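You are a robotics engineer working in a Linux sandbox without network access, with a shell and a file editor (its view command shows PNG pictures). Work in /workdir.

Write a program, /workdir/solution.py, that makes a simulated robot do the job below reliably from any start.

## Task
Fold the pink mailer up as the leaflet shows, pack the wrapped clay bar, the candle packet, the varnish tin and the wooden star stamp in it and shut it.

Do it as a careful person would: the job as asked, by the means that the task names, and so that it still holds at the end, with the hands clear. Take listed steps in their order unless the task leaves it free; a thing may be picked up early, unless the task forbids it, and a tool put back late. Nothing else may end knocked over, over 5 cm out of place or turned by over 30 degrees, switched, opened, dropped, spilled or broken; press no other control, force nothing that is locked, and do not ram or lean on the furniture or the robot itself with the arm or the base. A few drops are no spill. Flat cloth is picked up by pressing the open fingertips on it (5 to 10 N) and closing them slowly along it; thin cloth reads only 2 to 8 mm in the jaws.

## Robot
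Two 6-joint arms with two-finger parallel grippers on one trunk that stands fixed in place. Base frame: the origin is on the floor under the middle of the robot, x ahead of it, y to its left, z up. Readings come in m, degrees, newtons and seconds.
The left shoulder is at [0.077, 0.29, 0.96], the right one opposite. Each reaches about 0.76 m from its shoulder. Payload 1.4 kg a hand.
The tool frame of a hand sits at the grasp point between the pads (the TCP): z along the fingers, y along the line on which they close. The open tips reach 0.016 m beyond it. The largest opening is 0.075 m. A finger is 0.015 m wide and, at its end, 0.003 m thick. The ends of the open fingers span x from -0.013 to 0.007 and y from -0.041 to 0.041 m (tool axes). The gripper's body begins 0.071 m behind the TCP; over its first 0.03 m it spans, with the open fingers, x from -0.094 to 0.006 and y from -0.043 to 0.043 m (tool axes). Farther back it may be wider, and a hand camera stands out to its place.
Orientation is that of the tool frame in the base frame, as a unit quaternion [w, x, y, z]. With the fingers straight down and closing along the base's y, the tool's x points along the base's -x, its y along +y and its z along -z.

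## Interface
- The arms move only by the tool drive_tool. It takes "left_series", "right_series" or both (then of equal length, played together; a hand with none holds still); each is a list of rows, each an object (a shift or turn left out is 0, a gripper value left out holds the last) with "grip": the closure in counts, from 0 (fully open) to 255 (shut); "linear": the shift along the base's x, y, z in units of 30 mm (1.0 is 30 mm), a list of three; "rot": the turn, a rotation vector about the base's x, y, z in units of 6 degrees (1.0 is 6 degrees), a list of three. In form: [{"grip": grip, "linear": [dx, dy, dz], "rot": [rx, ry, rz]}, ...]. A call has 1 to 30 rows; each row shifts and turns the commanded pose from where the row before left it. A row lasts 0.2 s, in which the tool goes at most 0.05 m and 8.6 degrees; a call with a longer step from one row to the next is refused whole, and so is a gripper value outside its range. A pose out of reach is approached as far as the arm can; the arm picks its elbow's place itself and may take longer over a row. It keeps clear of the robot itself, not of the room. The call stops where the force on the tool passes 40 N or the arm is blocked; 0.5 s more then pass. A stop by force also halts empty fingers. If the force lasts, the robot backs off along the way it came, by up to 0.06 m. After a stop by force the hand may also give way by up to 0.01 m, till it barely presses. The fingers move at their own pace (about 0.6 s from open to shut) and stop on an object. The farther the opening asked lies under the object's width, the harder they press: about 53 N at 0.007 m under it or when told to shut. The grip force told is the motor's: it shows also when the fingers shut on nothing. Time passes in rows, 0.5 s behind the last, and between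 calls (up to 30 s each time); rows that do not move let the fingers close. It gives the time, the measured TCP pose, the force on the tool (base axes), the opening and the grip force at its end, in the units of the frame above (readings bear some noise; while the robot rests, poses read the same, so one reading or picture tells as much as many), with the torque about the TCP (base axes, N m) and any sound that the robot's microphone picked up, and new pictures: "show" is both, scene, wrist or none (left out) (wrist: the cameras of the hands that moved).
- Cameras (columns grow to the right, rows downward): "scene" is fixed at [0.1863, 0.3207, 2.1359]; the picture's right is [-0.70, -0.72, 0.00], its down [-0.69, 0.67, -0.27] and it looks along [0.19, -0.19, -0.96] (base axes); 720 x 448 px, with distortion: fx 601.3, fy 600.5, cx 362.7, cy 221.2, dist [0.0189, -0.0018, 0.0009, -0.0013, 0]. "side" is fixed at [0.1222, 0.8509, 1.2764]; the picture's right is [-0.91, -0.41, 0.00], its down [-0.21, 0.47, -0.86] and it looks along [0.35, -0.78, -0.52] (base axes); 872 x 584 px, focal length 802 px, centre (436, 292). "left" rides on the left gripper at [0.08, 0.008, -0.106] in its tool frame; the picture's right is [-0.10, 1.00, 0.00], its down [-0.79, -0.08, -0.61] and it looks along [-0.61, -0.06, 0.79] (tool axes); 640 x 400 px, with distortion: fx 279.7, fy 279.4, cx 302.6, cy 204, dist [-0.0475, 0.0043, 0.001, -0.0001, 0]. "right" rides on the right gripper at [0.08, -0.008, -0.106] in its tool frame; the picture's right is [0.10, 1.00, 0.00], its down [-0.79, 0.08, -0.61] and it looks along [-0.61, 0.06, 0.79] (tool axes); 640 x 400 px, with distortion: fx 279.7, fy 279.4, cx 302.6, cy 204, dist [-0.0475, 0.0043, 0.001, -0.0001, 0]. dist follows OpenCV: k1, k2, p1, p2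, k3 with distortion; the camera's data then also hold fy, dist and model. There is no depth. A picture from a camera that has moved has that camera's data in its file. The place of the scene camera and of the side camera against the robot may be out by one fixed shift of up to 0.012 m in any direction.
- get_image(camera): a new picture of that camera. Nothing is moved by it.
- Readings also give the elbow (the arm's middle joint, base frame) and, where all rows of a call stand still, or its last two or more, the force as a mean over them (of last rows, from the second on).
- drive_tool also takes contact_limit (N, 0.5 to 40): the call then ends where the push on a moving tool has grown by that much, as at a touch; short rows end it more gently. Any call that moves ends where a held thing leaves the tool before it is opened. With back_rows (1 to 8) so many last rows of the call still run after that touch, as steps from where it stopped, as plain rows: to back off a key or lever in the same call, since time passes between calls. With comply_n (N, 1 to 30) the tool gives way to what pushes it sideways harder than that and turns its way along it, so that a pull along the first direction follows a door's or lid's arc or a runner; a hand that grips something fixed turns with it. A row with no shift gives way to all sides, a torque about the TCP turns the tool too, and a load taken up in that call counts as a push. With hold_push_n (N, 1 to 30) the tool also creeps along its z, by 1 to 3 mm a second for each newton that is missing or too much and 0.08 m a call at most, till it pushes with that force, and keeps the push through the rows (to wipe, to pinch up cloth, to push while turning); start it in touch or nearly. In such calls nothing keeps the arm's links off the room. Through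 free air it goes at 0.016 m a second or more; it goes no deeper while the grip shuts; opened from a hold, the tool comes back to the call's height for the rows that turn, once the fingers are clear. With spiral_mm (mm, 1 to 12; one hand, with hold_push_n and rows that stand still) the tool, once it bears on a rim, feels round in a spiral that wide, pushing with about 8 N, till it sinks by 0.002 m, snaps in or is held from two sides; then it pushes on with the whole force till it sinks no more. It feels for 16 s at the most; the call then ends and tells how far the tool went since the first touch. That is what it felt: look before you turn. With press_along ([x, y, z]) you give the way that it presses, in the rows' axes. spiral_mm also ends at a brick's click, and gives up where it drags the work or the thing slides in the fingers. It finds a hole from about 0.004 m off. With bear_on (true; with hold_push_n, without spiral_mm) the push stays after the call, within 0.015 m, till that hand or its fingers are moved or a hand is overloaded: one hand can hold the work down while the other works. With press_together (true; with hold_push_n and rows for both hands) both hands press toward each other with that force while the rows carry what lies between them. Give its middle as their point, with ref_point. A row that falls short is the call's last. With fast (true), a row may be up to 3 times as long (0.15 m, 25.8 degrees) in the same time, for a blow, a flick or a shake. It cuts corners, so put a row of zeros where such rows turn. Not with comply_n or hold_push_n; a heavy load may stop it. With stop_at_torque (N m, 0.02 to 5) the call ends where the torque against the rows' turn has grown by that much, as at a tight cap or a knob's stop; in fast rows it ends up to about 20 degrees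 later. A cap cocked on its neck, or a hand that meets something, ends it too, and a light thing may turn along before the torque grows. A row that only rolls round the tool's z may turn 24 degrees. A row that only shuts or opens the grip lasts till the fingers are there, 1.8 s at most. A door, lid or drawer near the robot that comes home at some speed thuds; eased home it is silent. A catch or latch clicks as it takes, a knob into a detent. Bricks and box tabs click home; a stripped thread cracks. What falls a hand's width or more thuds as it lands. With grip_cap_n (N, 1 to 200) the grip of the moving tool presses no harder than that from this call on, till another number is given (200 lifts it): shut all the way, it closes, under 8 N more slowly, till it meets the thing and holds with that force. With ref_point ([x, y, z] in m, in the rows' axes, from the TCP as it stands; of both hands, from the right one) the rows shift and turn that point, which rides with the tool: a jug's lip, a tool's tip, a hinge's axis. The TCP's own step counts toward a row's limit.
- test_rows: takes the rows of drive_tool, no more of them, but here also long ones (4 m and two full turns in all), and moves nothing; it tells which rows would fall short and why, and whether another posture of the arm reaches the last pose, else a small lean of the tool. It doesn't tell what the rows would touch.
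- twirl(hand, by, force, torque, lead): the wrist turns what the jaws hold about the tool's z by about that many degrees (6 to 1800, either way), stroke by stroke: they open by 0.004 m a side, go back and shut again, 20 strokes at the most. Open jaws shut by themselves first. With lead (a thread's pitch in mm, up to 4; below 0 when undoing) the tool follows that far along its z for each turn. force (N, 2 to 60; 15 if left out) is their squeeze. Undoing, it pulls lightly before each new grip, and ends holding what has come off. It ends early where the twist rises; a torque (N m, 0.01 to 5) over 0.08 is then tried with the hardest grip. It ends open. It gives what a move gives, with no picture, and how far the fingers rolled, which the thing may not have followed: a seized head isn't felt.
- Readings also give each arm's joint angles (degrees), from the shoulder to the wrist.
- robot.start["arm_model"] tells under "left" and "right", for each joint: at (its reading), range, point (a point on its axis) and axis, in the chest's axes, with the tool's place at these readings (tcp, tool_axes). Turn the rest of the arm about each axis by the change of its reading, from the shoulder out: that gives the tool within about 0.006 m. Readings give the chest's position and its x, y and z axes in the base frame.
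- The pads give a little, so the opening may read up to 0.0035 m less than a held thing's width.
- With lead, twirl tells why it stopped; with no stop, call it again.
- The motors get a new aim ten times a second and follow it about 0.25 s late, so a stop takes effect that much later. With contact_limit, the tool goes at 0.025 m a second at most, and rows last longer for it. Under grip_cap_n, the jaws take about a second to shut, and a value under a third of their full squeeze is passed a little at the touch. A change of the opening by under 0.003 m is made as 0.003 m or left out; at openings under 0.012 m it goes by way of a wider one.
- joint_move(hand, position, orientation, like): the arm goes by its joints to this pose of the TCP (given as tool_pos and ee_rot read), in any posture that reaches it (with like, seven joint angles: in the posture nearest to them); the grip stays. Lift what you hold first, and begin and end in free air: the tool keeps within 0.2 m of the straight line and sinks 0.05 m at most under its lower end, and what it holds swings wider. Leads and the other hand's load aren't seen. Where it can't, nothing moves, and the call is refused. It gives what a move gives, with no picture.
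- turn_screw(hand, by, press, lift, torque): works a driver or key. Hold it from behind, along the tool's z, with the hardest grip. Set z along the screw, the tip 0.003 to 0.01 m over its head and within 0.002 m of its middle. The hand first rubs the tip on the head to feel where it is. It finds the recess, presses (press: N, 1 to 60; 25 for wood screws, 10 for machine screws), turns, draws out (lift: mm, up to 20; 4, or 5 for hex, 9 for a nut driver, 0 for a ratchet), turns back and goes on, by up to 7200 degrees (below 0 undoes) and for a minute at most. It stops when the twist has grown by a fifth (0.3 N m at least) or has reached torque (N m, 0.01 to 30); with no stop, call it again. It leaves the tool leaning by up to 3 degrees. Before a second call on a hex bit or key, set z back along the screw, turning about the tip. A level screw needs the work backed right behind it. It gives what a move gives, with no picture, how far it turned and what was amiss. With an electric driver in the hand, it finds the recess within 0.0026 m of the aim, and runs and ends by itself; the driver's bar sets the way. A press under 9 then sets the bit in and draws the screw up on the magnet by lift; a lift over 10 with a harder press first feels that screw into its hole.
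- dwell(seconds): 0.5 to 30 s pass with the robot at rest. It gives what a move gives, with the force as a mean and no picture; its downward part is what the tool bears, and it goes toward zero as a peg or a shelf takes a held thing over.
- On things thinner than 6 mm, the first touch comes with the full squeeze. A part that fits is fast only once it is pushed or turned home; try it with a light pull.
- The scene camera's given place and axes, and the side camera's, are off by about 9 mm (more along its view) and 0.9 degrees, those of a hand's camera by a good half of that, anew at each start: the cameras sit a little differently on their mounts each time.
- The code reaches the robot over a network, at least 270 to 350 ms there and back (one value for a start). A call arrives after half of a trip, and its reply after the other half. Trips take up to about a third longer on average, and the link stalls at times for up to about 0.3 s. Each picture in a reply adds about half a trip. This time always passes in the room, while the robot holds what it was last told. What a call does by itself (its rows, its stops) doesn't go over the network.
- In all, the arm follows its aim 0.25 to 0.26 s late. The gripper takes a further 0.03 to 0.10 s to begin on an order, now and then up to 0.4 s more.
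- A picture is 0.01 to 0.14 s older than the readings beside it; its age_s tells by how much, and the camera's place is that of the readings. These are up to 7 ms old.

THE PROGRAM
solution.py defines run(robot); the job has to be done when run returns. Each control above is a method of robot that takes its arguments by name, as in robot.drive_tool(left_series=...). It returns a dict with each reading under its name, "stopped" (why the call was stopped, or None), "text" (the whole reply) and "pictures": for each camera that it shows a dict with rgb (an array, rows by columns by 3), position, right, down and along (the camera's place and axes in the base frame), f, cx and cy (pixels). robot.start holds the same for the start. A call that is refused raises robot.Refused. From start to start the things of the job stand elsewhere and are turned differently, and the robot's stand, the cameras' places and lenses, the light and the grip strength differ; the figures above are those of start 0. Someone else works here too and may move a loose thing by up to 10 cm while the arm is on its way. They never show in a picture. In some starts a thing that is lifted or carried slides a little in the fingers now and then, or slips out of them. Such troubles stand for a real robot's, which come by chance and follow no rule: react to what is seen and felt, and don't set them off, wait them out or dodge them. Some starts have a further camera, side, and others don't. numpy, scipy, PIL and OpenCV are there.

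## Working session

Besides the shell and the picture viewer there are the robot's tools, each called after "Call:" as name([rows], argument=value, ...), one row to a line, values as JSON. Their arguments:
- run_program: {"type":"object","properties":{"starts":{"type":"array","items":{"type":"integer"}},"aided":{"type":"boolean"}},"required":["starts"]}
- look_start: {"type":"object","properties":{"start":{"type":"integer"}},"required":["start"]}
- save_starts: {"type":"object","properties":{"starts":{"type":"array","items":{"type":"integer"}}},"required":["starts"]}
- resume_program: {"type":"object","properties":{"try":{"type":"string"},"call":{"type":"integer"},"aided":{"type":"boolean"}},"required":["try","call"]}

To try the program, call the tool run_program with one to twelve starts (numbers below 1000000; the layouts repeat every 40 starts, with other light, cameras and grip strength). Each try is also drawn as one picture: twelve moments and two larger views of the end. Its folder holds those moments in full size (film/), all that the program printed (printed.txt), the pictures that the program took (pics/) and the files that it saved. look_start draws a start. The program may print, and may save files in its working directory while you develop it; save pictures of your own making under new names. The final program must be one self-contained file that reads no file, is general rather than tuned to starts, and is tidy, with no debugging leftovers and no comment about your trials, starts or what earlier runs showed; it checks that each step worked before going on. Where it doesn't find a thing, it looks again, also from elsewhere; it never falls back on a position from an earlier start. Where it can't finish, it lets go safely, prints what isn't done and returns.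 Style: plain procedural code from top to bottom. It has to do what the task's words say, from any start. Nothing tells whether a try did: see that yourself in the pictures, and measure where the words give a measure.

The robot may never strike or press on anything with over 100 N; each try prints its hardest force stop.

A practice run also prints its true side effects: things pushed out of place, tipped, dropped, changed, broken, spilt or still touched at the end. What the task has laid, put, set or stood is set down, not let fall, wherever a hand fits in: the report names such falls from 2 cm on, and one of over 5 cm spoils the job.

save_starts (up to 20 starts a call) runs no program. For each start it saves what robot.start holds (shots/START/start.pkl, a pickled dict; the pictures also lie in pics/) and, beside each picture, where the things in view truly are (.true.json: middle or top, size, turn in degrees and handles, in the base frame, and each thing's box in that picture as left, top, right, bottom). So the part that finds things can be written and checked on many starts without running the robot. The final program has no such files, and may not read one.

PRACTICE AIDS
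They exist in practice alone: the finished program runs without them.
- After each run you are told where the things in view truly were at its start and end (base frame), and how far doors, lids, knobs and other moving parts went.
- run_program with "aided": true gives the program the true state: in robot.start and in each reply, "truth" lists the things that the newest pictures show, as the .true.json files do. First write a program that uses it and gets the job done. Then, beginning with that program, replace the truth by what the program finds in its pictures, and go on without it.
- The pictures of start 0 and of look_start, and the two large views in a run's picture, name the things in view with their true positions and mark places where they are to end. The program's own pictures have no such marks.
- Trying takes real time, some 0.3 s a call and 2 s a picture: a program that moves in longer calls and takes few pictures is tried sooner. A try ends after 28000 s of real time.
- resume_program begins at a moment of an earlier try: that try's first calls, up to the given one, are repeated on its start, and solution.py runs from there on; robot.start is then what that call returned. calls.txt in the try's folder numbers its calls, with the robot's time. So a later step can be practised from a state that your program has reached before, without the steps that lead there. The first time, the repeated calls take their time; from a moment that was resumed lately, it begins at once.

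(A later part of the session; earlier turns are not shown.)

```bash
cd /workdir; cat src/b_see.py src/c_survey.py
```

```text
# ---------------------------------------------------------------- cameras

def view_of(name, picture):
    """A picture with its lens, and the best known place and axes of its camera."""
    view = dict(name=name, rgb=picture["rgb"].astype(np.float32), lens=np.array(picture.get("dist", [0.0] * 5)),
                focus=np.array([picture["f"], picture.get("fy", picture["f"])]),
                centre=np.array([picture["cx"], picture["cy"]]))
    if name in HANDS:
        view["q"] = read_joints(name)
        view["pose"] = camera_pose(S[name], view["q"])
    else:
        view["pose"] = S.get(name + " pose") or (
            np.array(picture["position"]) * 1000, square_up(np.c_[picture["right"], picture["down"], picture["along"]]))
    smooth = cv2.GaussianBlur(view["rgb"], (0, 0), 0.7)
    view["pink"], view["grey"] = smooth[..., 0] - smooth[..., 1], smooth.mean(2)
    return view


def look(name):
    return view_of(name, call("get_image", camera=name)["pictures"][name])


def project(view, points, pose=None):
    place, axes = pose or view["pose"]
    c = (np.asarray(points, float) - place) @ axes
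    depth = np.maximum(c[..., 2], 1.0)
    x, y = c[..., 0] / depth, c[..., 1] / depth
    k1, k2, p1, p2 = view["lens"][:4]
    r = np.minimum(x * x + y * y, 4.0)
    k = 1 + k1 * r + k2 * r * r
    return np.stack([x * k + 2 * p1 * x * y + p2 * (r + 2 * x * x),
                     y * k + p1 * (r + 2 * y * y) + 2 * p2 * x * y], -1) * view["focus"] + view["centre"]


def sample(image, pixels, outside=0.0):
    pixels = np.asarray(pixels, np.float32)
    return cv2.remap(image, pixels[..., 0], pixels[..., 1], cv2.INTER_LINEAR, borderValue=(outside,) * 3)


def fit(errors, x, rounds=3, soft=1.0, plain=0):
    """Least squares that ignores outliers, except among the last `plain` errors; gives x and its covariance."""
    x = np.array(x, float)
    for _ in range(rounds):
        now = errors(x)
        slopes = np.array([errors(x + 0.01 * e) - now for e in np.eye(len(x))]).T / 0.01
        step = np.zeros(len(x))
        for widen in (4, 2, 1, 1):
            weight = 1 / np.sqrt(1 + ((now + slopes @ step) / soft / widen) ** 2)
            weight[len(now) - plain:] = 1
            weighted = slopes * weight[:, None]
            normal = weighted.T @ weighted + 1e-9 * np.eye(len(x))
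            step = -np.linalg.solve(normal, weighted.T @ (now * weight))
        x += step
    return x, np.linalg.inv(normal)


# ---------------------------------------------------------------- the flat blank

HALF_OUTLINE = np.array([
    (0, -104.5), (7, -107.5), (10.5, -115.2), (91, -115.2), (92, -113.3), (117.8, -111.4), (143.3, -97.5),
    (143.3, -63), (139.5, -58.7), (153.5, -57.9), (153.5, -54.3), (217, -50.8), (217, -41), (219.7, -38.5),
    (219.7, -20.5), (217, -18), (217, 18), (219.7, 20.5), (219.7, 38.5), (217, 41), (217, 50.8), (153.5, 54.3),
    (153.5, 57.9), (139.5, 58.7), (143.3, 63), (143.3, 97.5), (117.8, 111.4), (92, 113.3), (86, 117),
    (98.7, 122.6), (109.5, 131.2), (117.5, 140.2), (124.3, 149.3), (133, 164), (133, 200.7), (84, 217.5),
    (83, 224), (78.5, 226), (78.5, 254), (76.5, 262.5), (72, 269.8), (65, 275.2), (56, 277.4), (0, 277.4)])
OUTLINE = np.vstack([HALF_OUTLINE, (HALF_OUTLINE * [-1, 1])[-2:0:-1]])


def along_edges(corners, gap=4.0):
    """Points along the longer sides of an anticlockwise polygon, and the outward normal at each."""
    points, normals = [], []
    for a, b in zip(corners, np.roll(corners, -1, 0)):
        length = np.linalg.norm(b - a)
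        if length >= 7:
            count, way = max(1, int((length - 3) / gap)), (b - a) / length
            points += [a + way * (1.5 + (i + 0.5) * (length - 3) / count) for i in range(count)]
            normals += [(way[1], -way[0])] * count
    return np.array(points), np.array(normals)


def blank_edges(box):
    points, normals = along_edges(OUTLINE)
    rim = np.c_[points, np.full(len(points), CARD)]
    outward = np.c_[normals, np.zeros(len(points))]
    return placed(box, rim), outward @ about_z(box[2]).T, np.cross(outward, UP) @ about_z(box[2]).T


def find_edges(view, edges, pose, reach):
    """For each point of an outline, the nearest step from pink to not pink across it."""
    points, outward, along = edges
    pixels = project(view, points, pose)
    way = project(view, points + along, pose) - pixels
    across = np.c_[way[:, 1], -way[:, 0]] / (np.linalg.norm(way, axis=1)[:, None] + 1e-9)
    across *= np.sign((across * (project(view, points + outward, pose) - pixels)).sum(1))[:, None]
    offsets = np.arange(-reach - 4, reach + 4.01, 0.5)
    line = pixels[:, None] + offsets[None, :, None] * across[:, None]
    pink, grey = sample(view["pink"], line), sample(view["grey"], line)
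    drop = pink[:, 6:-10] - pink[:, 10:-6]
    clean = (pink[:, 2:-14] > 20) & (pink[:, 14:-2] < 0.55 * pink[:, 2:-14]) & (grey[:, 16:] > 0.42 * grey[:, :-16])
    offsets = offsets[8:-8]
    score = np.where(clean, drop, 0) * (1 - 0.3 * np.abs(offsets) / reach)
    best, rows = np.clip(score.argmax(1), 1, len(offsets) - 2), np.arange(len(points))
    a, b, c = drop[rows, best - 1], drop[rows, best], drop[rows, best + 1]
    found = pixels + (offsets[best] + 0.5 * np.clip(0.5 * (a - c) / np.minimum(a - 2 * b + c, -1e-3), -1, 1))[:, None] * across
    ahead = (points - pose[0]) @ pose[1]
    good = (score[rows, best] > 7) & (np.hypot(ahead[:, 0], ahead[:, 1]) < 1.6 * ahead[:, 2])
    good &= ((found > 4) & (found < np.array(view["pink"].shape[::-1]) - 5)).all(1)
    return good, found[good], across[good]


def fit_camera(view, box, reaches, spread):
    """Turn and shift a camera till the blank's outline fits its picture; gives the pose and the edges met."""
    edges, (place, axes), x = blank_edges(box), view["pose"], np.zeros(6)
    for reach in reaches:
        good, found, across = find_edges(view, edges, (place + x[3:], turn(x[:3]) @ axes), reach)
        if good.sum() < 30:
            return None

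        def errors(x):
            missed = project(view, edges[0][good], (place + x[3:], turn(x[:3]) @ axes)) - found
            return np.r_[(missed * across).sum(1), x / spread * reach / 2]
        x = fit(errors, x, 1, max(0.4, reach / 6), 6)[0]
    close = np.abs(errors(x)[:-6]) < 1
    if close.sum() < max(60, 0.7 * len(close)):
        return None
    return (place + x[3:], turn(x[:3]) @ axes), (np.nonzero(good)[0][close], found[close], across[close])


def from_above(view, image, gap, height, outside=0.0):
    """The table as a map: rows run along x and columns along y."""
    xs, ys = np.arange(-50, 1000, gap), np.arange(-800, 800, gap)
    grid = np.stack(np.meshgrid(xs, ys, [TABLE + height], indexing="ij"), -1)[:, :, 0]
    return sample(image, project(view, grid), outside), xs, ys


def pinkness(view):
    """1 on the mailer's colour, -1 on the table and its like, 0 on what may hide either."""
    red, green, blue = np.moveaxis(cv2.GaussianBlur(view["rgb"], (0, 0), 1.0) + 1, 2, 0)
    pink = (red > 1.22 * green) & (red > 70) & (blue > 0.8 * green) & (blue < 0.95 * red)
    return np.where(pink, 1.0, np.where((red > 75) & (red < 1.17 * green) & (red < 215), -1.0, 0.0)).astype(np.float32)


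def search_blank(view, gap=6.0):
    """The best match of the flat blank anywhere on the table: its pose, and the share of it that is seen."""
    chart, xs, ys = from_above(view, pinkness(view), gap, CARD)
    half = int(300 / gap)
    chart = cv2.copyMakeBorder(chart, half, half, half, half, cv2.BORDER_CONSTANT)
    best = (-1.0, None)
    for angle in range(-180, 180, 5):
        shape = np.zeros((2 * half + 1, 2 * half + 1), np.float32)
        corners = (OUTLINE @ about_z(angle)[:2, :2].T / gap + half)[:, ::-1]
        cv2.fillPoly(shape, [np.round(corners * 8).astype(np.int32)], 1.0, shift=3)
        match = cv2.matchTemplate(chart, shape, cv2.TM_CCORR) / shape.sum()
        i, j = np.unravel_index(match.argmax(), match.shape)
        best = max(best, (match[i, j], (xs[i], ys[j], angle)))
    return np.array(best[1], float), best[0]


def fit_blank(views, box, reaches=(12, 8, 5, 3, 2)):
    """Shift and turn the flat blank till its outline fits the pictures; None where it does not."""
    rim = blank_edges((0, 0, 0))[0] - [0, 0, TABLE]
    for reach in reaches:
        met = [(view, *find_edges(view, blank_edges(box), view["pose"], reach)) for view in views]
        if sum(good.sum() for _, good, _, _ in met) < 40:
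            return None

        def errors(x):
            return np.concatenate([((project(view, placed(x, rim[good])) - found) * across).sum(1)
                                   for view, good, found, across in met])
        box = fit(errors, box, 1, max(0.5, reach / 6))[0]
    return box if (np.abs(errors(box)) < 2).mean() > 0.6 else None


# ---------------------------------------------------------------- calibration

FINGER_CORNERS = np.array([[6.3, -39.0, 15.8], [6.3, 39.0, 15.8]])


def find_fingertip(grey, guess):
    """The peak of the dark finger near a pixel."""
    left, top = int(guess[0]) - 40, int(guess[1]) - 45
    patch = cv2.resize(grey[top:top + 95, left:left + 80], None, fx=4, fy=4)
    dark, light = np.percentile(patch, 6), np.percentile(patch, 65)
    count, labels, stats, _ = cv2.connectedComponentsWithStats((patch < (dark + light) / 2).astype(np.uint8))
    if count < 2 or light < 1.5 * dark:
        return None
    finger = 1 + np.argmax(stats[1:, cv2.CC_STAT_AREA])
    peak = stats[finger, cv2.CC_STAT_TOP]
    columns = np.nonzero(labels[peak + 4:peak + 12] == finger)[1]
    if peak < 2 or not 3 < len(columns) / 32 < 12:
        return None
    return np.array([left + (columns.mean() + 0.5) / 4 - 0.5, top + (peak + 1) / 4 - 0.5])


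def mounted(arm, cal):
    return arm["mount"][0] + cal[15:18], turn(cal[12:15]) @ arm["mount"][1]


def find_fingertips(hand, views):
    """The open fingertips' pixels; the brightest of several pictures has a clean background."""
    grey = np.max([view["grey"] for view in views], 0)
    tips = [find_fingertip(grey, guess) for guess in project(views[0], FINGER_CORNERS, S[hand]["mount"])]
    return None if tips[0] is None or tips[1] is None else np.array(tips)


def calibrate(sightings, fingertips, box):
    """Fit both arms' errors and the blank's pose to the edges that the hands' cameras met."""
    rim = blank_edges((0, 0, 0))[0] - [0, 0, TABLE]

    def errors(x):
        parts, cals = [], dict(zip(HANDS, (x[:18], x[18:36])))
        for view, (index, found, across) in sightings:
            pose = camera_pose(S[view["name"]], view["q"], cals[view["name"]])
            missed = ((project(view, placed(x[36:], rim[index]), pose) - found) * across).sum(1)
            parts.append(missed * np.sqrt(12 / len(index)))
        for hand, (view, pixels) in fingertips.items():
            parts.append((project(view, FINGER_CORNERS, mounted(S[hand], cals[hand])) - pixels).ravel() / 0.4)
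        return np.concatenate(parts + [x[:18] / CAL_SPREAD, x[18:36] / CAL_SPREAD])
    x = fit(errors, np.r_[S["left"]["cal"], S["right"]["cal"], box], 3, 2.0, 36 + 4 * len(fingertips))[0]
    S["left"]["cal"], S["right"]["cal"] = x[:18], x[18:36]
    return x[36:]


# ---------------------------------------------------------------- getting to know the room

# For the left hand: heading off the arm's own, pitch, roll, and the camera's distance from what it looks at.
SURVEY = [(95, -22, -12, 300), (55, 8, 10, 240), (15, 28, -20, 210), (-10, 15, 22, 200),
          (-30, 40, 0, 200), (-65, 20, 20, 210), (-100, -15, 12, 260)]


def aside(hand):
    return to(np.array([260.0, 470.0 * SIDE[hand], 980.0]), attitude(-10 * SIDE[hand], 15), free=True)


def stand_aside(*hands):
    for hand in hands:
        travel(hand, aside(hand))


def viewpoint(hand, target, heading, pitch, roll, distance):
    """A waypoint from which the hand's camera sees the target, or None."""
    arm = S[hand]
    axes = attitude(bearing(target - arm["point"][0]) + heading * SIDE[hand], pitch, roll * SIDE[hand])
    tip = target - distance * axes @ arm["mount"][1][:, 2] - axes @ (arm["mount"][0] - TIP)
    tip[2] = max(tip[2], TABLE + 55)
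    tip[0] += max(0, 260 - (tip + axes @ (arm["mount"][0] - TIP))[0])
    for inward in (0, 40, 80):
        nearer = tip + inward * unit(np.r_[arm["point"][0][:2] - tip[:2], 0])
        if joints_for(arm, nearer, axes)[1] > 6:
            return to(nearer, axes, OPEN, free=True)
    return None


def glance(hand, way, **pace):
    """Move a hand and take its camera's picture there."""
    move(**{hand: way}, rest=2, show="wrist", **pace)
    learn_friction(hand)
    return view_of(hand, S["reply"]["pictures"][hand]) if hand in S["reply"]["pictures"] else look(hand)


def survey(box):
    """Look at the flat blank from many sides with each hand, to learn its pose and the arms' errors."""
    sightings, fingertips = [], {}
    for hand in HANDS:
        views = []
        for stance in SURVEY:
            way = viewpoint(hand, placed(box, [0, 40, 0]), *stance)
            if way is None:
                continue
            views.append(glance(hand, way, step=45, swing=8))
            known = sum(view["name"] == hand for view, _ in sightings)
            spread = np.array([2, 2, 2, 6, 6, 6]) if known > 1 else np.array([5, 5, 5, 20, 20, 20])
            seen = fit_camera(views[-1], box, (30, 20, 12, 6, 3, 3), spread)
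            if seen is None and not known:
                guess = search_blank(views[-1])[0]
                seen = fit_camera(views[-1], guess, (30, 20, 12, 6, 3, 3), spread)
                box = guess if seen else box
            if seen:
                sightings.append((views[-1], seen[1]))
                box = calibrate(sightings, fingertips, box)
        pixels = find_fingertips(hand, views)
        if pixels is not None:
            fingertips[hand] = (views[0], pixels)
            box = calibrate(sightings, fingertips, box)
        S[hand]["views"] = views
        print(hand, len(views), sum(view["name"] == hand for view, _ in sightings), pixels is not None, box, S[hand]["cal"])
        stand_aside(hand)
    return box
```

```bash
cd /workdir; cat src/d_fold.py
```

```text
# ---------------------------------------------------------------- handling the card

CORNER = np.array([6.0, 0.0, 0.0])      # the corner of the shut fingertips that leads when they are pitched


def work_with(hand):
    """The steps are written for the left hand; for the right one the mailer's frame is mirrored."""
    S["mirror"] = SIDE[hand]
    return hand, other(hand)


def at(x, y, z):
    return placed(S["box"], [S["mirror"] * x, y, z])


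def along(x, y, z):
    return about_z(S["box"][2]) @ np.array([S["mirror"] * x, y, z], float)


def facing(heading, pitch=0.0, roll=0.0):
    return attitude(S["box"][2] + 90 + S["mirror"] * (heading - 90), pitch, S["mirror"] * roll)


def leaning(outward, lean, pitch, away=(1, 0, 0)):
    """Jaws across a crease, the heels pointing away along it, the hand leaning outward from it."""
    lengthwise = np.cross(outward, UP)
    return turn(-lean * lengthwise) @ attitude(bearing(np.sign(lengthwise @ away) * lengthwise), pitch)


def touch(point, axes, push=(0, 0, 0), part=CORNER, width=0.0, **manner):
    """A waypoint that brings a given part of the fingertips to a point."""
    return to(np.asarray(point, float) - axes @ part, axes, width, push, **manner)


def distance(hand, point):
    return np.linalg.norm((point - S[hand]["point"][0])[:2])


def at_ease(hand, point):
    """The most upright attitude in which the arm reaches a point near the table with room to spare."""
    return attitude(bearing(point - S[hand]["point"][0]), max(8.0, (distance(hand, point) - 410) / 4.5))


def drive(hand, way, **pace):
    return move(**{hand: way}, **pace)


PRESS_SPOTS = np.array([(side * x, y, CARD) for side in (1, -1) for x, y in (
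    (195, 30), (195, -30), (170, 0), (125, 35), (125, -35), (118, 85), (118, -85), (110, 180), (60, 200), (50, 250),
    (0, 250), (60, 140), (60, -90), (30, -90), (70, 0))])


def slide_blank(goal):
    """Press on the blank with both hands and carry it toward a pose, by one stroke."""
    box = S["box"]
    change = np.r_[goal[:2] - box[:2], wrap(goal[2] - box[2])]
    change /= np.ceil(max(abs(change[2]) / 65, 0.01))
    paths = np.array([placed(box + change * k, PRESS_SPOTS) for k in np.linspace(0, 1, 7)]).swapaxes(0, 1)
    usable = {hand: [path for path in paths if path[:, 0].min() > max(S["edge"] + 25, 290)
                     and max(distance(hand, p) for p in path) < 600] for hand in HANDS}
    pair = max(((a, b) for a in usable["left"] for b in usable["right"]), key=lambda ab: (ab[0] - ab[1])[:, 1].min())
    ways, lifts = {}, {}
    for hand, path in zip(HANDS, pair):
        axes = at_ease(hand, max(path, key=lambda p: distance(hand, p)))
        drag = [2.6 * unit(b - a + 1e-6) - 7 * UP for a, b in zip(path, path[1:])]
        lifts[hand] = touch(path[0] + 60 * UP, axes, free=True)
        ways[hand] = ([touch(path[0] + 8 * UP, axes), touch(path[0], axes, -UP, step=2.5), touch(path[0], axes, -7 * UP), touch(path[0], axes, drag[0])]
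                      + [touch(p, axes, f) for p, f in zip(path[1:], drag)]
                      + [touch(path[-1], axes, -4 * UP), touch(path[-1] + 6 * UP, axes), touch(path[-1] + 70 * UP, axes)])
    move(**lifts, step=45, swing=8)
    move(**ways, step=14, rest=2)
    S["box"] = box + change


def crease_torque(angle, length):
    """N mm that it takes to bend a fresh crease of this length so far."""
    return length / 186 * min(8 * angle, 70 + 2.2 * angle)


def ray(outward, angle):
    """The direction of a flap that has been raised by an angle, and the way that its end then moves."""
    c, s = np.cos(np.radians(angle)), np.sin(np.radians(angle))
    return c * outward + s * UP, c * UP - s * outward


def hold_down(hand, spot, axes, force=18.0):
    drive(hand, touch(spot + 80 * UP, axes, free=True), step=45, swing=8)
    drive(hand, [touch(spot + 8 * UP, axes), touch(spot, axes, -UP, step=2.5), touch(spot, axes, -force * UP)], step=20)


def let_go(hand):
    tip = tip_meant(hand)[0]
    drive(hand, [to(tip, push=-3 * UP), to(tip + 8 * UP), to(tip + 80 * UP)], step=20)


def astray(hand):
    return tip_now(hand)[0] - tip_meant(hand)[0]


def scoop(hand, edge, outward, width=50.0):
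    """Get a finger under the cut edge of a long flat flap; gives the means to place that finger, or None.

    One corner of the pad lifts the edge by friction. The finger then rocks about that corner till its
    other corner hangs below the card, leans back and slips in."""
    lengthwise = np.cross(outward, UP)
    side = np.sign(lengthwise[0])

    def finger(point, pitch, lean, push=(0, 0, 0), skew=0.0, **manner):
        axes = turn(-lean * lengthwise) @ attitude(bearing(side * lengthwise) - side * skew, pitch)
        return touch(point, axes, push, np.array([-7.0, side * width / 2, 0.0]), width, **manner)
    start, press = edge + 8 * outward, -4 * outward
    drive(hand, finger(start + 40 * UP, -2, 10, skew=16, free=True), step=45, swing=8)
    drive(hand, [finger(start + 8 * UP, -2, 10, skew=16), finger(start, -2, 10, -UP, 16, step=2),
                 finger(edge - outward, -2, 10, press - UP, 16, step=1.5), finger(edge - outward, -2, 10, press - 7 * UP, 16)])
    edge = edge + (np.clip(astray(hand) @ outward, -5, 5) - 1) * outward
    rep('seat', hand)
    top = edge + 24 * UP - 1.5 * outward
    drive(hand, [finger(edge + UP, -2, 10, press, 16, step=0.7), finger(top, -2, 7, press, 16, step=5),
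                 finger(top, 32, 7, press, 16), finger(top + UP, 32, 22, press)], swing=4)
    rep('top', hand)
    if astray(hand) @ outward < -10:
        drive(hand, finger(top + 25 * outward + 20 * UP, 32, 22))
        return None
    drive(hand, [finger(top + 2 * UP, 32, 45, press / 2), finger(top - 12 * outward + 12 * UP, 32, 50, press / 4, step=5)], swing=5)
    return finger


def astride(hinge, outward, angle, reach, pitch, width, push=(0, 0, 0), **manner):
    """A waypoint for the jaws on either side of a flap that stands at an angle."""
    return to(hinge + reach * ray(outward, angle)[0], leaning(outward, 90 - angle, pitch), width, push, **manner)


def by_lid(wall, lid, torque=0.0, press=0.0, width=0.0, depth=66.0, **manner):
    """A waypoint for the jaws on tuck and lid, which then bend the back wall like a rod.

    wall and lid are their angles to the table, torque is what the wall's crease takes."""
    out = along(0, 1, 0)
    (radial, onward), rod = ray(out, wall), (162 - depth) * ray(out, lid)[0]
    own = np.sign(lid - wall) * crease_torque(abs(lid - wall), 164)
    force = (torque - own) / 59 * onward - press * radial
    return to(at(0, 56.5, 1.5) + 59 * radial + rod, leaning(out, 90 - lid, 28), width,
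              np.r_[force, np.cross(force, rod) + own * np.cross(out, UP)], **manner)


def by_front(hand, angle, torque=0.0, press=0.0, width=0.0, lift=0.0, x=0.0, **manner):
    """A waypoint for the jaws on the front wall."""
    out, hinge = along(0, -1, 0), placed(S["box"], [-SIDE[hand] * x, -56.5, 1.5 + lift])
    return to(hinge + 14 * ray(out, angle)[0], leaning(out, 90 - angle, 36, hinge - S[hand]["point"][0]), width,
              np.r_[-press * UP, torque * np.cross(out, UP)], **manner)


def raise_long_walls(hand, helper):
    back, out = at(0, 56.5, 1.5), along(0, 1, 0)
    finger = scoop(hand, at(-30, 277.4, -0.5), out)
    drive(hand, [finger(at(-30, 56.5, 1.5) + 200 * ray(out, a)[0], 32, 52, 0.7 * ray(out, a)[1]) for a in (15, 25)]
          + [by_lid(28, 42, 60, width=50, depth=30), by_lid(28, 42, 60, width=50)], step=15)
    rep('deep', hand, pic='side', save='a0')
    drive(hand, by_lid(30, 42, 120), rest=3)
    rep('pinch', hand, pic='side')
    for a in (50, 75, 100):
        drive(hand, by_lid(a, a - 5, crease_torque(a, 186), 3), swing=5, rest=1)
        rep(f'{a}', hand, helper, pic='side', save=f'a{a}')
    drive(hand, [by_lid(75, 75, 150, 3), by_lid(55, 55, 0, 1)], swing=5)
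    let_go(helper)
    checkpoint('lid')
    front_wall(hand, helper)


def front_wall(hand, helper):
    back, out = at(0, 56.5, 1.5), along(0, 1, 0)
    drive(helper, astride(back, -out, 24, 215, 36, 60, free=True), step=45)
    drive(hand, by_lid(22, 22, -30, 1), swing=5, rest=1)
    rep('tilt', hand, pic='side', save='b0')
    drive(helper, astride(back, -out, 24, 127, 36, 60), step=20)
    drive(helper, to(width=0), rest=3)
    rep('pinch2', helper, pic='side', save='b1')
    move(**{hand: [by_lid(30, 25), by_lid(38, 28, 0, 1), by_lid(40, 28, 0, 1)],
            helper: [by_front(helper, 45, 120, lift=28), by_front(helper, 60, 190, lift=5), by_front(helper, 70, 220, 4, step=3)]}, step=15)
    for a in (110, 135, 143):
        drive(helper, by_front(helper, a, crease_torque(a, 186) + 35 * max(0, a - 132), np.interp(a, [110, 143], [7, 11])), swing=5, rest=1)
        rep(f'{a}', hand, helper, pic='side', save=f'b{a}')
    drive(helper, [by_front(helper, 110, 150, 7), by_front(helper, 80, 0, 8)], swing=5)
    for b, lid, torque, press in ((65, 55, 120, 3), (90, 68, 240, 6), (112, 76, 300, 8), (130, 80, 330, 9), (146, 82, 720, 10)):
        drive(hand, by_lid(b, lid, torque, press), step=10, swing=5, rest=1)
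        rep(f'{b}', hand, helper, pic='side', save=f'c{b}')
    drive(hand, [by_lid(138, 84, 330, 5), by_lid(125, 84, 200, 4), by_lid(105, 86, 100, 3), by_lid(88, 88, 0, 1)], step=10, swing=5)
    rep('up', hand, helper, pic='side')
    move(**{hand: to(width=40), helper: to(width=40)}, rest=2)
    move(**{hand: by_lid(86, 76, width=40, depth=-25), helper: by_front(helper, 80, width=40, lift=80)})


def turn_box(hand, goal):
    """Take the box by its front wall and slide it to a pose."""
    start = S["box"]
    drive(hand, [by_front(hand, 82, width=50, lift=110, free=True), by_front(hand, 82, width=50, lift=8)])
    drive(hand, to(width=0), rest=3)
    way = []
    for k in np.linspace(0, 1, 7)[1:]:
        S["box"] = start + k * np.r_[goal[:2] - start[:2], wrap(goal[2] - start[2])]
        way.append(by_front(hand, 84, lift=9))
    drive(hand, way, step=15, swing=5, rest=2)
    rep('turned', hand, pic='side')
    drive(hand, to(width=40), rest=2)
    drive(hand, by_front(hand, 84, width=40, lift=90))


def take_hold(hand):
    """Note how the box lies in a hand that has gripped it."""
    tip, axes = tip_now(hand)
    S["hold"] = (hand, axes.T @ (placed(S["box"], [0, 0, 0]) - tip), axes.T @ about_z(S["box"][2])[:, 0])


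def follow_hold():
    hand, middle, right = S["hold"]
    tip, axes = tip_now(hand)
    S["box"] = np.r_[(tip + axes @ middle)[:2], bearing(axes @ right)]


def square_to(hand, outward, offset):
    """A wall lies flat between the jaws: correct the box's turn and its place across that wall."""
    tip, axes = tip_now(hand)
    normal = axes[:, 1] * np.sign(axes[:, 1] @ outward)
    level = unit(normal * [1, 1, 0])
    shift = normal @ (tip - at(0, 0, 1.5)) / (normal @ level) - offset
    S["box"] = S["box"] + np.r_[shift * level[:2], wrap(bearing(level) - bearing(outward))]


def hold_by_front(hand, angle=80.0):
    drive(hand, by_front(hand, angle - 4, width=56, lift=110, x=50, free=True), step=45)
    drive(hand, by_front(hand, angle - 2, width=56, lift=10, x=50))
    drive(hand, by_front(hand, angle, lift=10, x=50), rest=4)
    a = S["box"].copy(); tsync(); t = S["box"].copy(); S["box"] = a
    square_to(hand, along(0, -1, 0), 56.5)
    print('   grip: before', a - t, 'after', S["box"] - t)
    take_hold(hand)
    drive(hand, by_front(hand, angle, 0, 12, lift=10, x=50), rest=1)


def shift_box(goal, holder, *others):
    """Slide the box to a pose by the hand that holds it; any other hand on it goes along."""
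    drive(holder, to(push=UP * 0.0), rest=1)
    change, ways = np.r_[goal[:2] - S["box"][:2], wrap(goal[2] - S["box"][2])], {}
    for hand in (holder, *others):
        tip, axes = tip_meant(hand)
        ways[hand] = [to(about_z(k * change[2]) @ (tip - at(0, 0, 0)) + at(0, 0, 0) + np.r_[k * change[:2], 0],
                         about_z(k * change[2]) @ axes) for k in np.linspace(0, 1, 5)[1:]]
    move(**ways, step=15, swing=5, rest=2)
    follow_hold()
    drive(holder, to(push=-12 * UP), rest=1)


def release_front(hand):
    tip, axes = tip_meant(hand)
    drive(hand, to(tip), rest=1)
    drive(hand, to(width=40), rest=2)
    drive(hand, to(tip + 90 * UP))


def fold_ear(hand, end):
    """Push the left ear of the front (-1) or back (1) wall round, till it springs back to square."""
    out = along(-1, 0, 0)
    upward, inward = ray(along(0, end, 0), 80)
    hinge = at(-90, 56.5 * end, 1.5) + 25 * upward

    def tip(angle, force=0.0, off=6.0, reach=38.0):
        c, s = np.cos(np.radians(angle)), np.sin(np.radians(angle))
        radial, onward = c * out + s * inward, c * inward - s * out
        axes = leaning(out, np.interp(angle, [0, 150], [38, 28]), np.interp(angle, [0, 150], [20, 18 + 18 * end]))
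        return to(hinge + reach * radial - off * onward, axes, 0, force * onward)
    start = tip(0, off=36, reach=42)
    drive(hand, to(start["tip"] + 50 * out + 90 * UP, start["axes"], 0, free=True), step=45)
    drive(hand, [to(start["tip"] + 30 * out + 15 * UP), start])
    for angles in ((0, 20, 40, 60, 80, 100, 120, 135, 148, 158),):
        drive(hand, [tip(a, crease_torque(a, 55) / 38) for a in angles], step=8, rest=1)
        rep(f'ear {angles[-1]}', hand, pic='side scene', save=f'e{end}_{angles[-1]}')
    drive(hand, [tip(130, 1.3), tip(112, 0.7), tip(90), tip(80, off=18)], step=12)
    drive(hand, to(tip_meant(hand)[0] + 90 * UP + 30 * out))
    rep('ear', pic='scene')


def nudge_wall(hand, end):
    """Push the front (-1) or back (1) wall upright again, near its left corner."""
    out = along(-1, 0, 0)
    axes, inward = leaning(out, 66, 22), along(0, -end, 0)
    drive(hand, to(at(-190, 96 * end, 100), axes, 0, free=True), step=45)
    drive(hand, [to(at(-130, 96 * end, 45)), to(at(-76, 96 * end, 28)), to(at(-76, 65 * end, 30), push=4 * inward, step=6)], rest=1)
    rep('nudge', hand, pic='side scene', save=f'n{end}')
    drive(hand, [to(at(-76, 90 * end, 30), step=5), to(at(-130, 96 * end, 45)), to(at(-190, 96 * end, 100))])


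def clamp_ears(hand):
    """Take both ears of a side in one light pinch and ease it down, which draws the back wall upright."""
    axes = leaning(along(-1, 0, 0), 0, 46)
    drive(hand, [to(at(-90, 15, 155), axes, 36, free=True), to(at(-90, 15, 26), step=20)], rest=1)
    drive(hand, to(width=0), rest=12, grip_cap_n=6)
    rep(f'light {S["reply"][hand + "_grasp_force"]}', hand, pic='scene')
    start, goal, push = tip_now(hand)[0], tip_meant(hand)[0] + along(0, -5, -10), 3.0
    for _ in range(8):
        drive(hand, to(goal, push=-push * UP, step=3), rest=1)
        short = 8 + 0.42 * push - (start - tip_now(hand)[0])[2]
        rep(f'down {short:.1f} {push:.1f}', hand, pic='scene')
        if short < 1:
            break
        push += min(0.4 * short, 2)
    drive(hand, to(push=-push * UP), rest=3, grip_cap_n=200)
    drive(hand, to(push=-14 * UP), rest=1)
    rep(f'firm {S["reply"][hand + "_grasp_force"]}', hand, pic='scene side', save='clamp')


def beside(way, height, push=(0, 0), **manner):
    """A waypoint for the shut fingers, so far outside the foot of the left wall and so high."""
    out = along(-1, 0, 0)
    return to(at(-93.3 - way, 0, height), leaning(out, 60, 20), 0, push[1] * UP - push[0] * out, **manner)


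def raise_side(hand, holder):
    """The holder tilts the box, so that a finger gets under the left flap and can push it upright."""
    crease, pivot = np.cross(along(-1, 0, 0), UP), at(93.3, 0, 0)
    (grip, level), push, tilt = tip_meant(holder), S[holder]["push"], turn(9 * crease)
    drive(hand, beside(170, 70, free=True), step=45)
    move(**{hand: beside(160, 16), holder: to(pivot + tilt @ (grip - pivot), tilt @ level, push=-2 * UP)}, step=15, swing=3, rest=1)
    rep('tilt', hand, holder, pic='side', save='t0')
    drive(hand, beside(105, 18), step=12)
    move(**{hand: [beside(92, 50), beside(84, 58, (0.5, 1))], holder: [to(grip, level, push=-2 * UP), to(grip, push=push)]}, step=8)
    rep('lift', hand, holder, pic='side', save='t1')
    drive(hand, [beside(62, 76, (1, 1)), beside(35, 88, (1.5, 0.5)), beside(0, 92, (2, 0))], step=12, rest=1)
    rep('raised', hand, holder, pic='side', save='t2')
    drive(hand, [beside(45, 80), beside(90, 55), beside(135, 60), beside(150, 165)], step=20)


def roll_side(hand):
    """Roll the inner half of the left wall over the ears, and squeeze it home."""
    out = along(-1, 0, 0)
    hinge = at(-93.3, 0, 0)

    def jaws(outer, inner, push=(0, 0), **manner):
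        """Both fingertips are given by their way inward from the wall's foot and their height."""
        span = np.subtract(inner, outer)
        middle = np.add(inner, outer) / 2
        return to(hinge - middle[0] * out + middle[1] * UP, leaning(out, bearing(span), 20), np.linalg.norm(span),
                  push[1] * UP - push[0] * out, **manner)
    drive(hand, beside(150, 165, free=True), step=45)
    drive(hand, [beside(150, 25), beside(85, 25)], step=20)
    for way in ([jaws((-90, 22), (-70, 65), (0.5, 1))],
                [jaws((-60, 20), (-32, 80), (1, 0.5)), jaws((-28, 28), (4, 94), (1.5, 0))],
                [jaws((-12, 30), (26, 94), (2, -1)), jaws((-2, 32), (42, 87), (2, -2))],
                [jaws((-2, 40), (47, 76), (1.5, -3)), jaws((-2, 44), (47, 63), (1, -3))],
                [jaws((-2, 44), (47, 52), (0, -3)), jaws((-2, 38), (45, 38), (0, -3))],
                [jaws((-2, 24), (39, 24), (0, -2)), jaws((-2, 19), (30, 19), (0, -1)), jaws((-2, 18), (22, 18), (0, -1))]):
        drive(hand, way, step=5, swing=4, rest=2)
    rep('roll', hand, pic='scene')
    drive(hand, jaws((3, 18), (3.01, 18)), rest=4)
    rep(f'shut {S["reply"][hand + "_grasp_force"]}', hand, pic='scene')
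    drive(hand, to(width=0), rest=8, grip_cap_n=8)
    for z, f in ((15, 6), (12, 10)):
        drive(hand, jaws((3, z), (3.01, z), (0, -f)), step=2, rest=2)
        rep(f'slide {S["reply"][hand + "_grasp_force"]}', hand, pic='scene')
    drive(hand, jaws((3, 14), (3.01, 14)))
    drive(hand, jaws((-10, 14), (17, 14)), rest=1, grip_cap_n=200)
    drive(hand, jaws((-10, 95), (17, 95)))


def seat_wall(hand):
    """Press on the top of the rolled wall, so that its tabs go home."""
    drive(hand, to(at(-89, 0, 90), facing(0, 0, 20), 0))
    drive(hand, [to(at(-89, 0, 70)), to(at(-89, 0, 63), step=2), to(at(-89, 0, 61), push=-20 * UP)], rest=2)
    rep('seat', hand, pic='side scene', save='seat')


def release_clamp(hand):
    tip = tip_meant(hand)[0]
    drive(hand, to(tip), rest=1)
    drive(hand, to(width=30), rest=2)
    drive(hand, to(tip + 145 * UP))


def hold_by_side(hand):
    axes = leaning(along(-1, 0, 0), 0, 20)
    drive(hand, [to(at(-90, 0, 95), axes, 36, free=True), to(at(-90, 0, 35))])
    drive(hand, to(width=0), rest=3)
    drive(hand, to(push=-12 * UP), rest=1)
    take_hold(hand)
```

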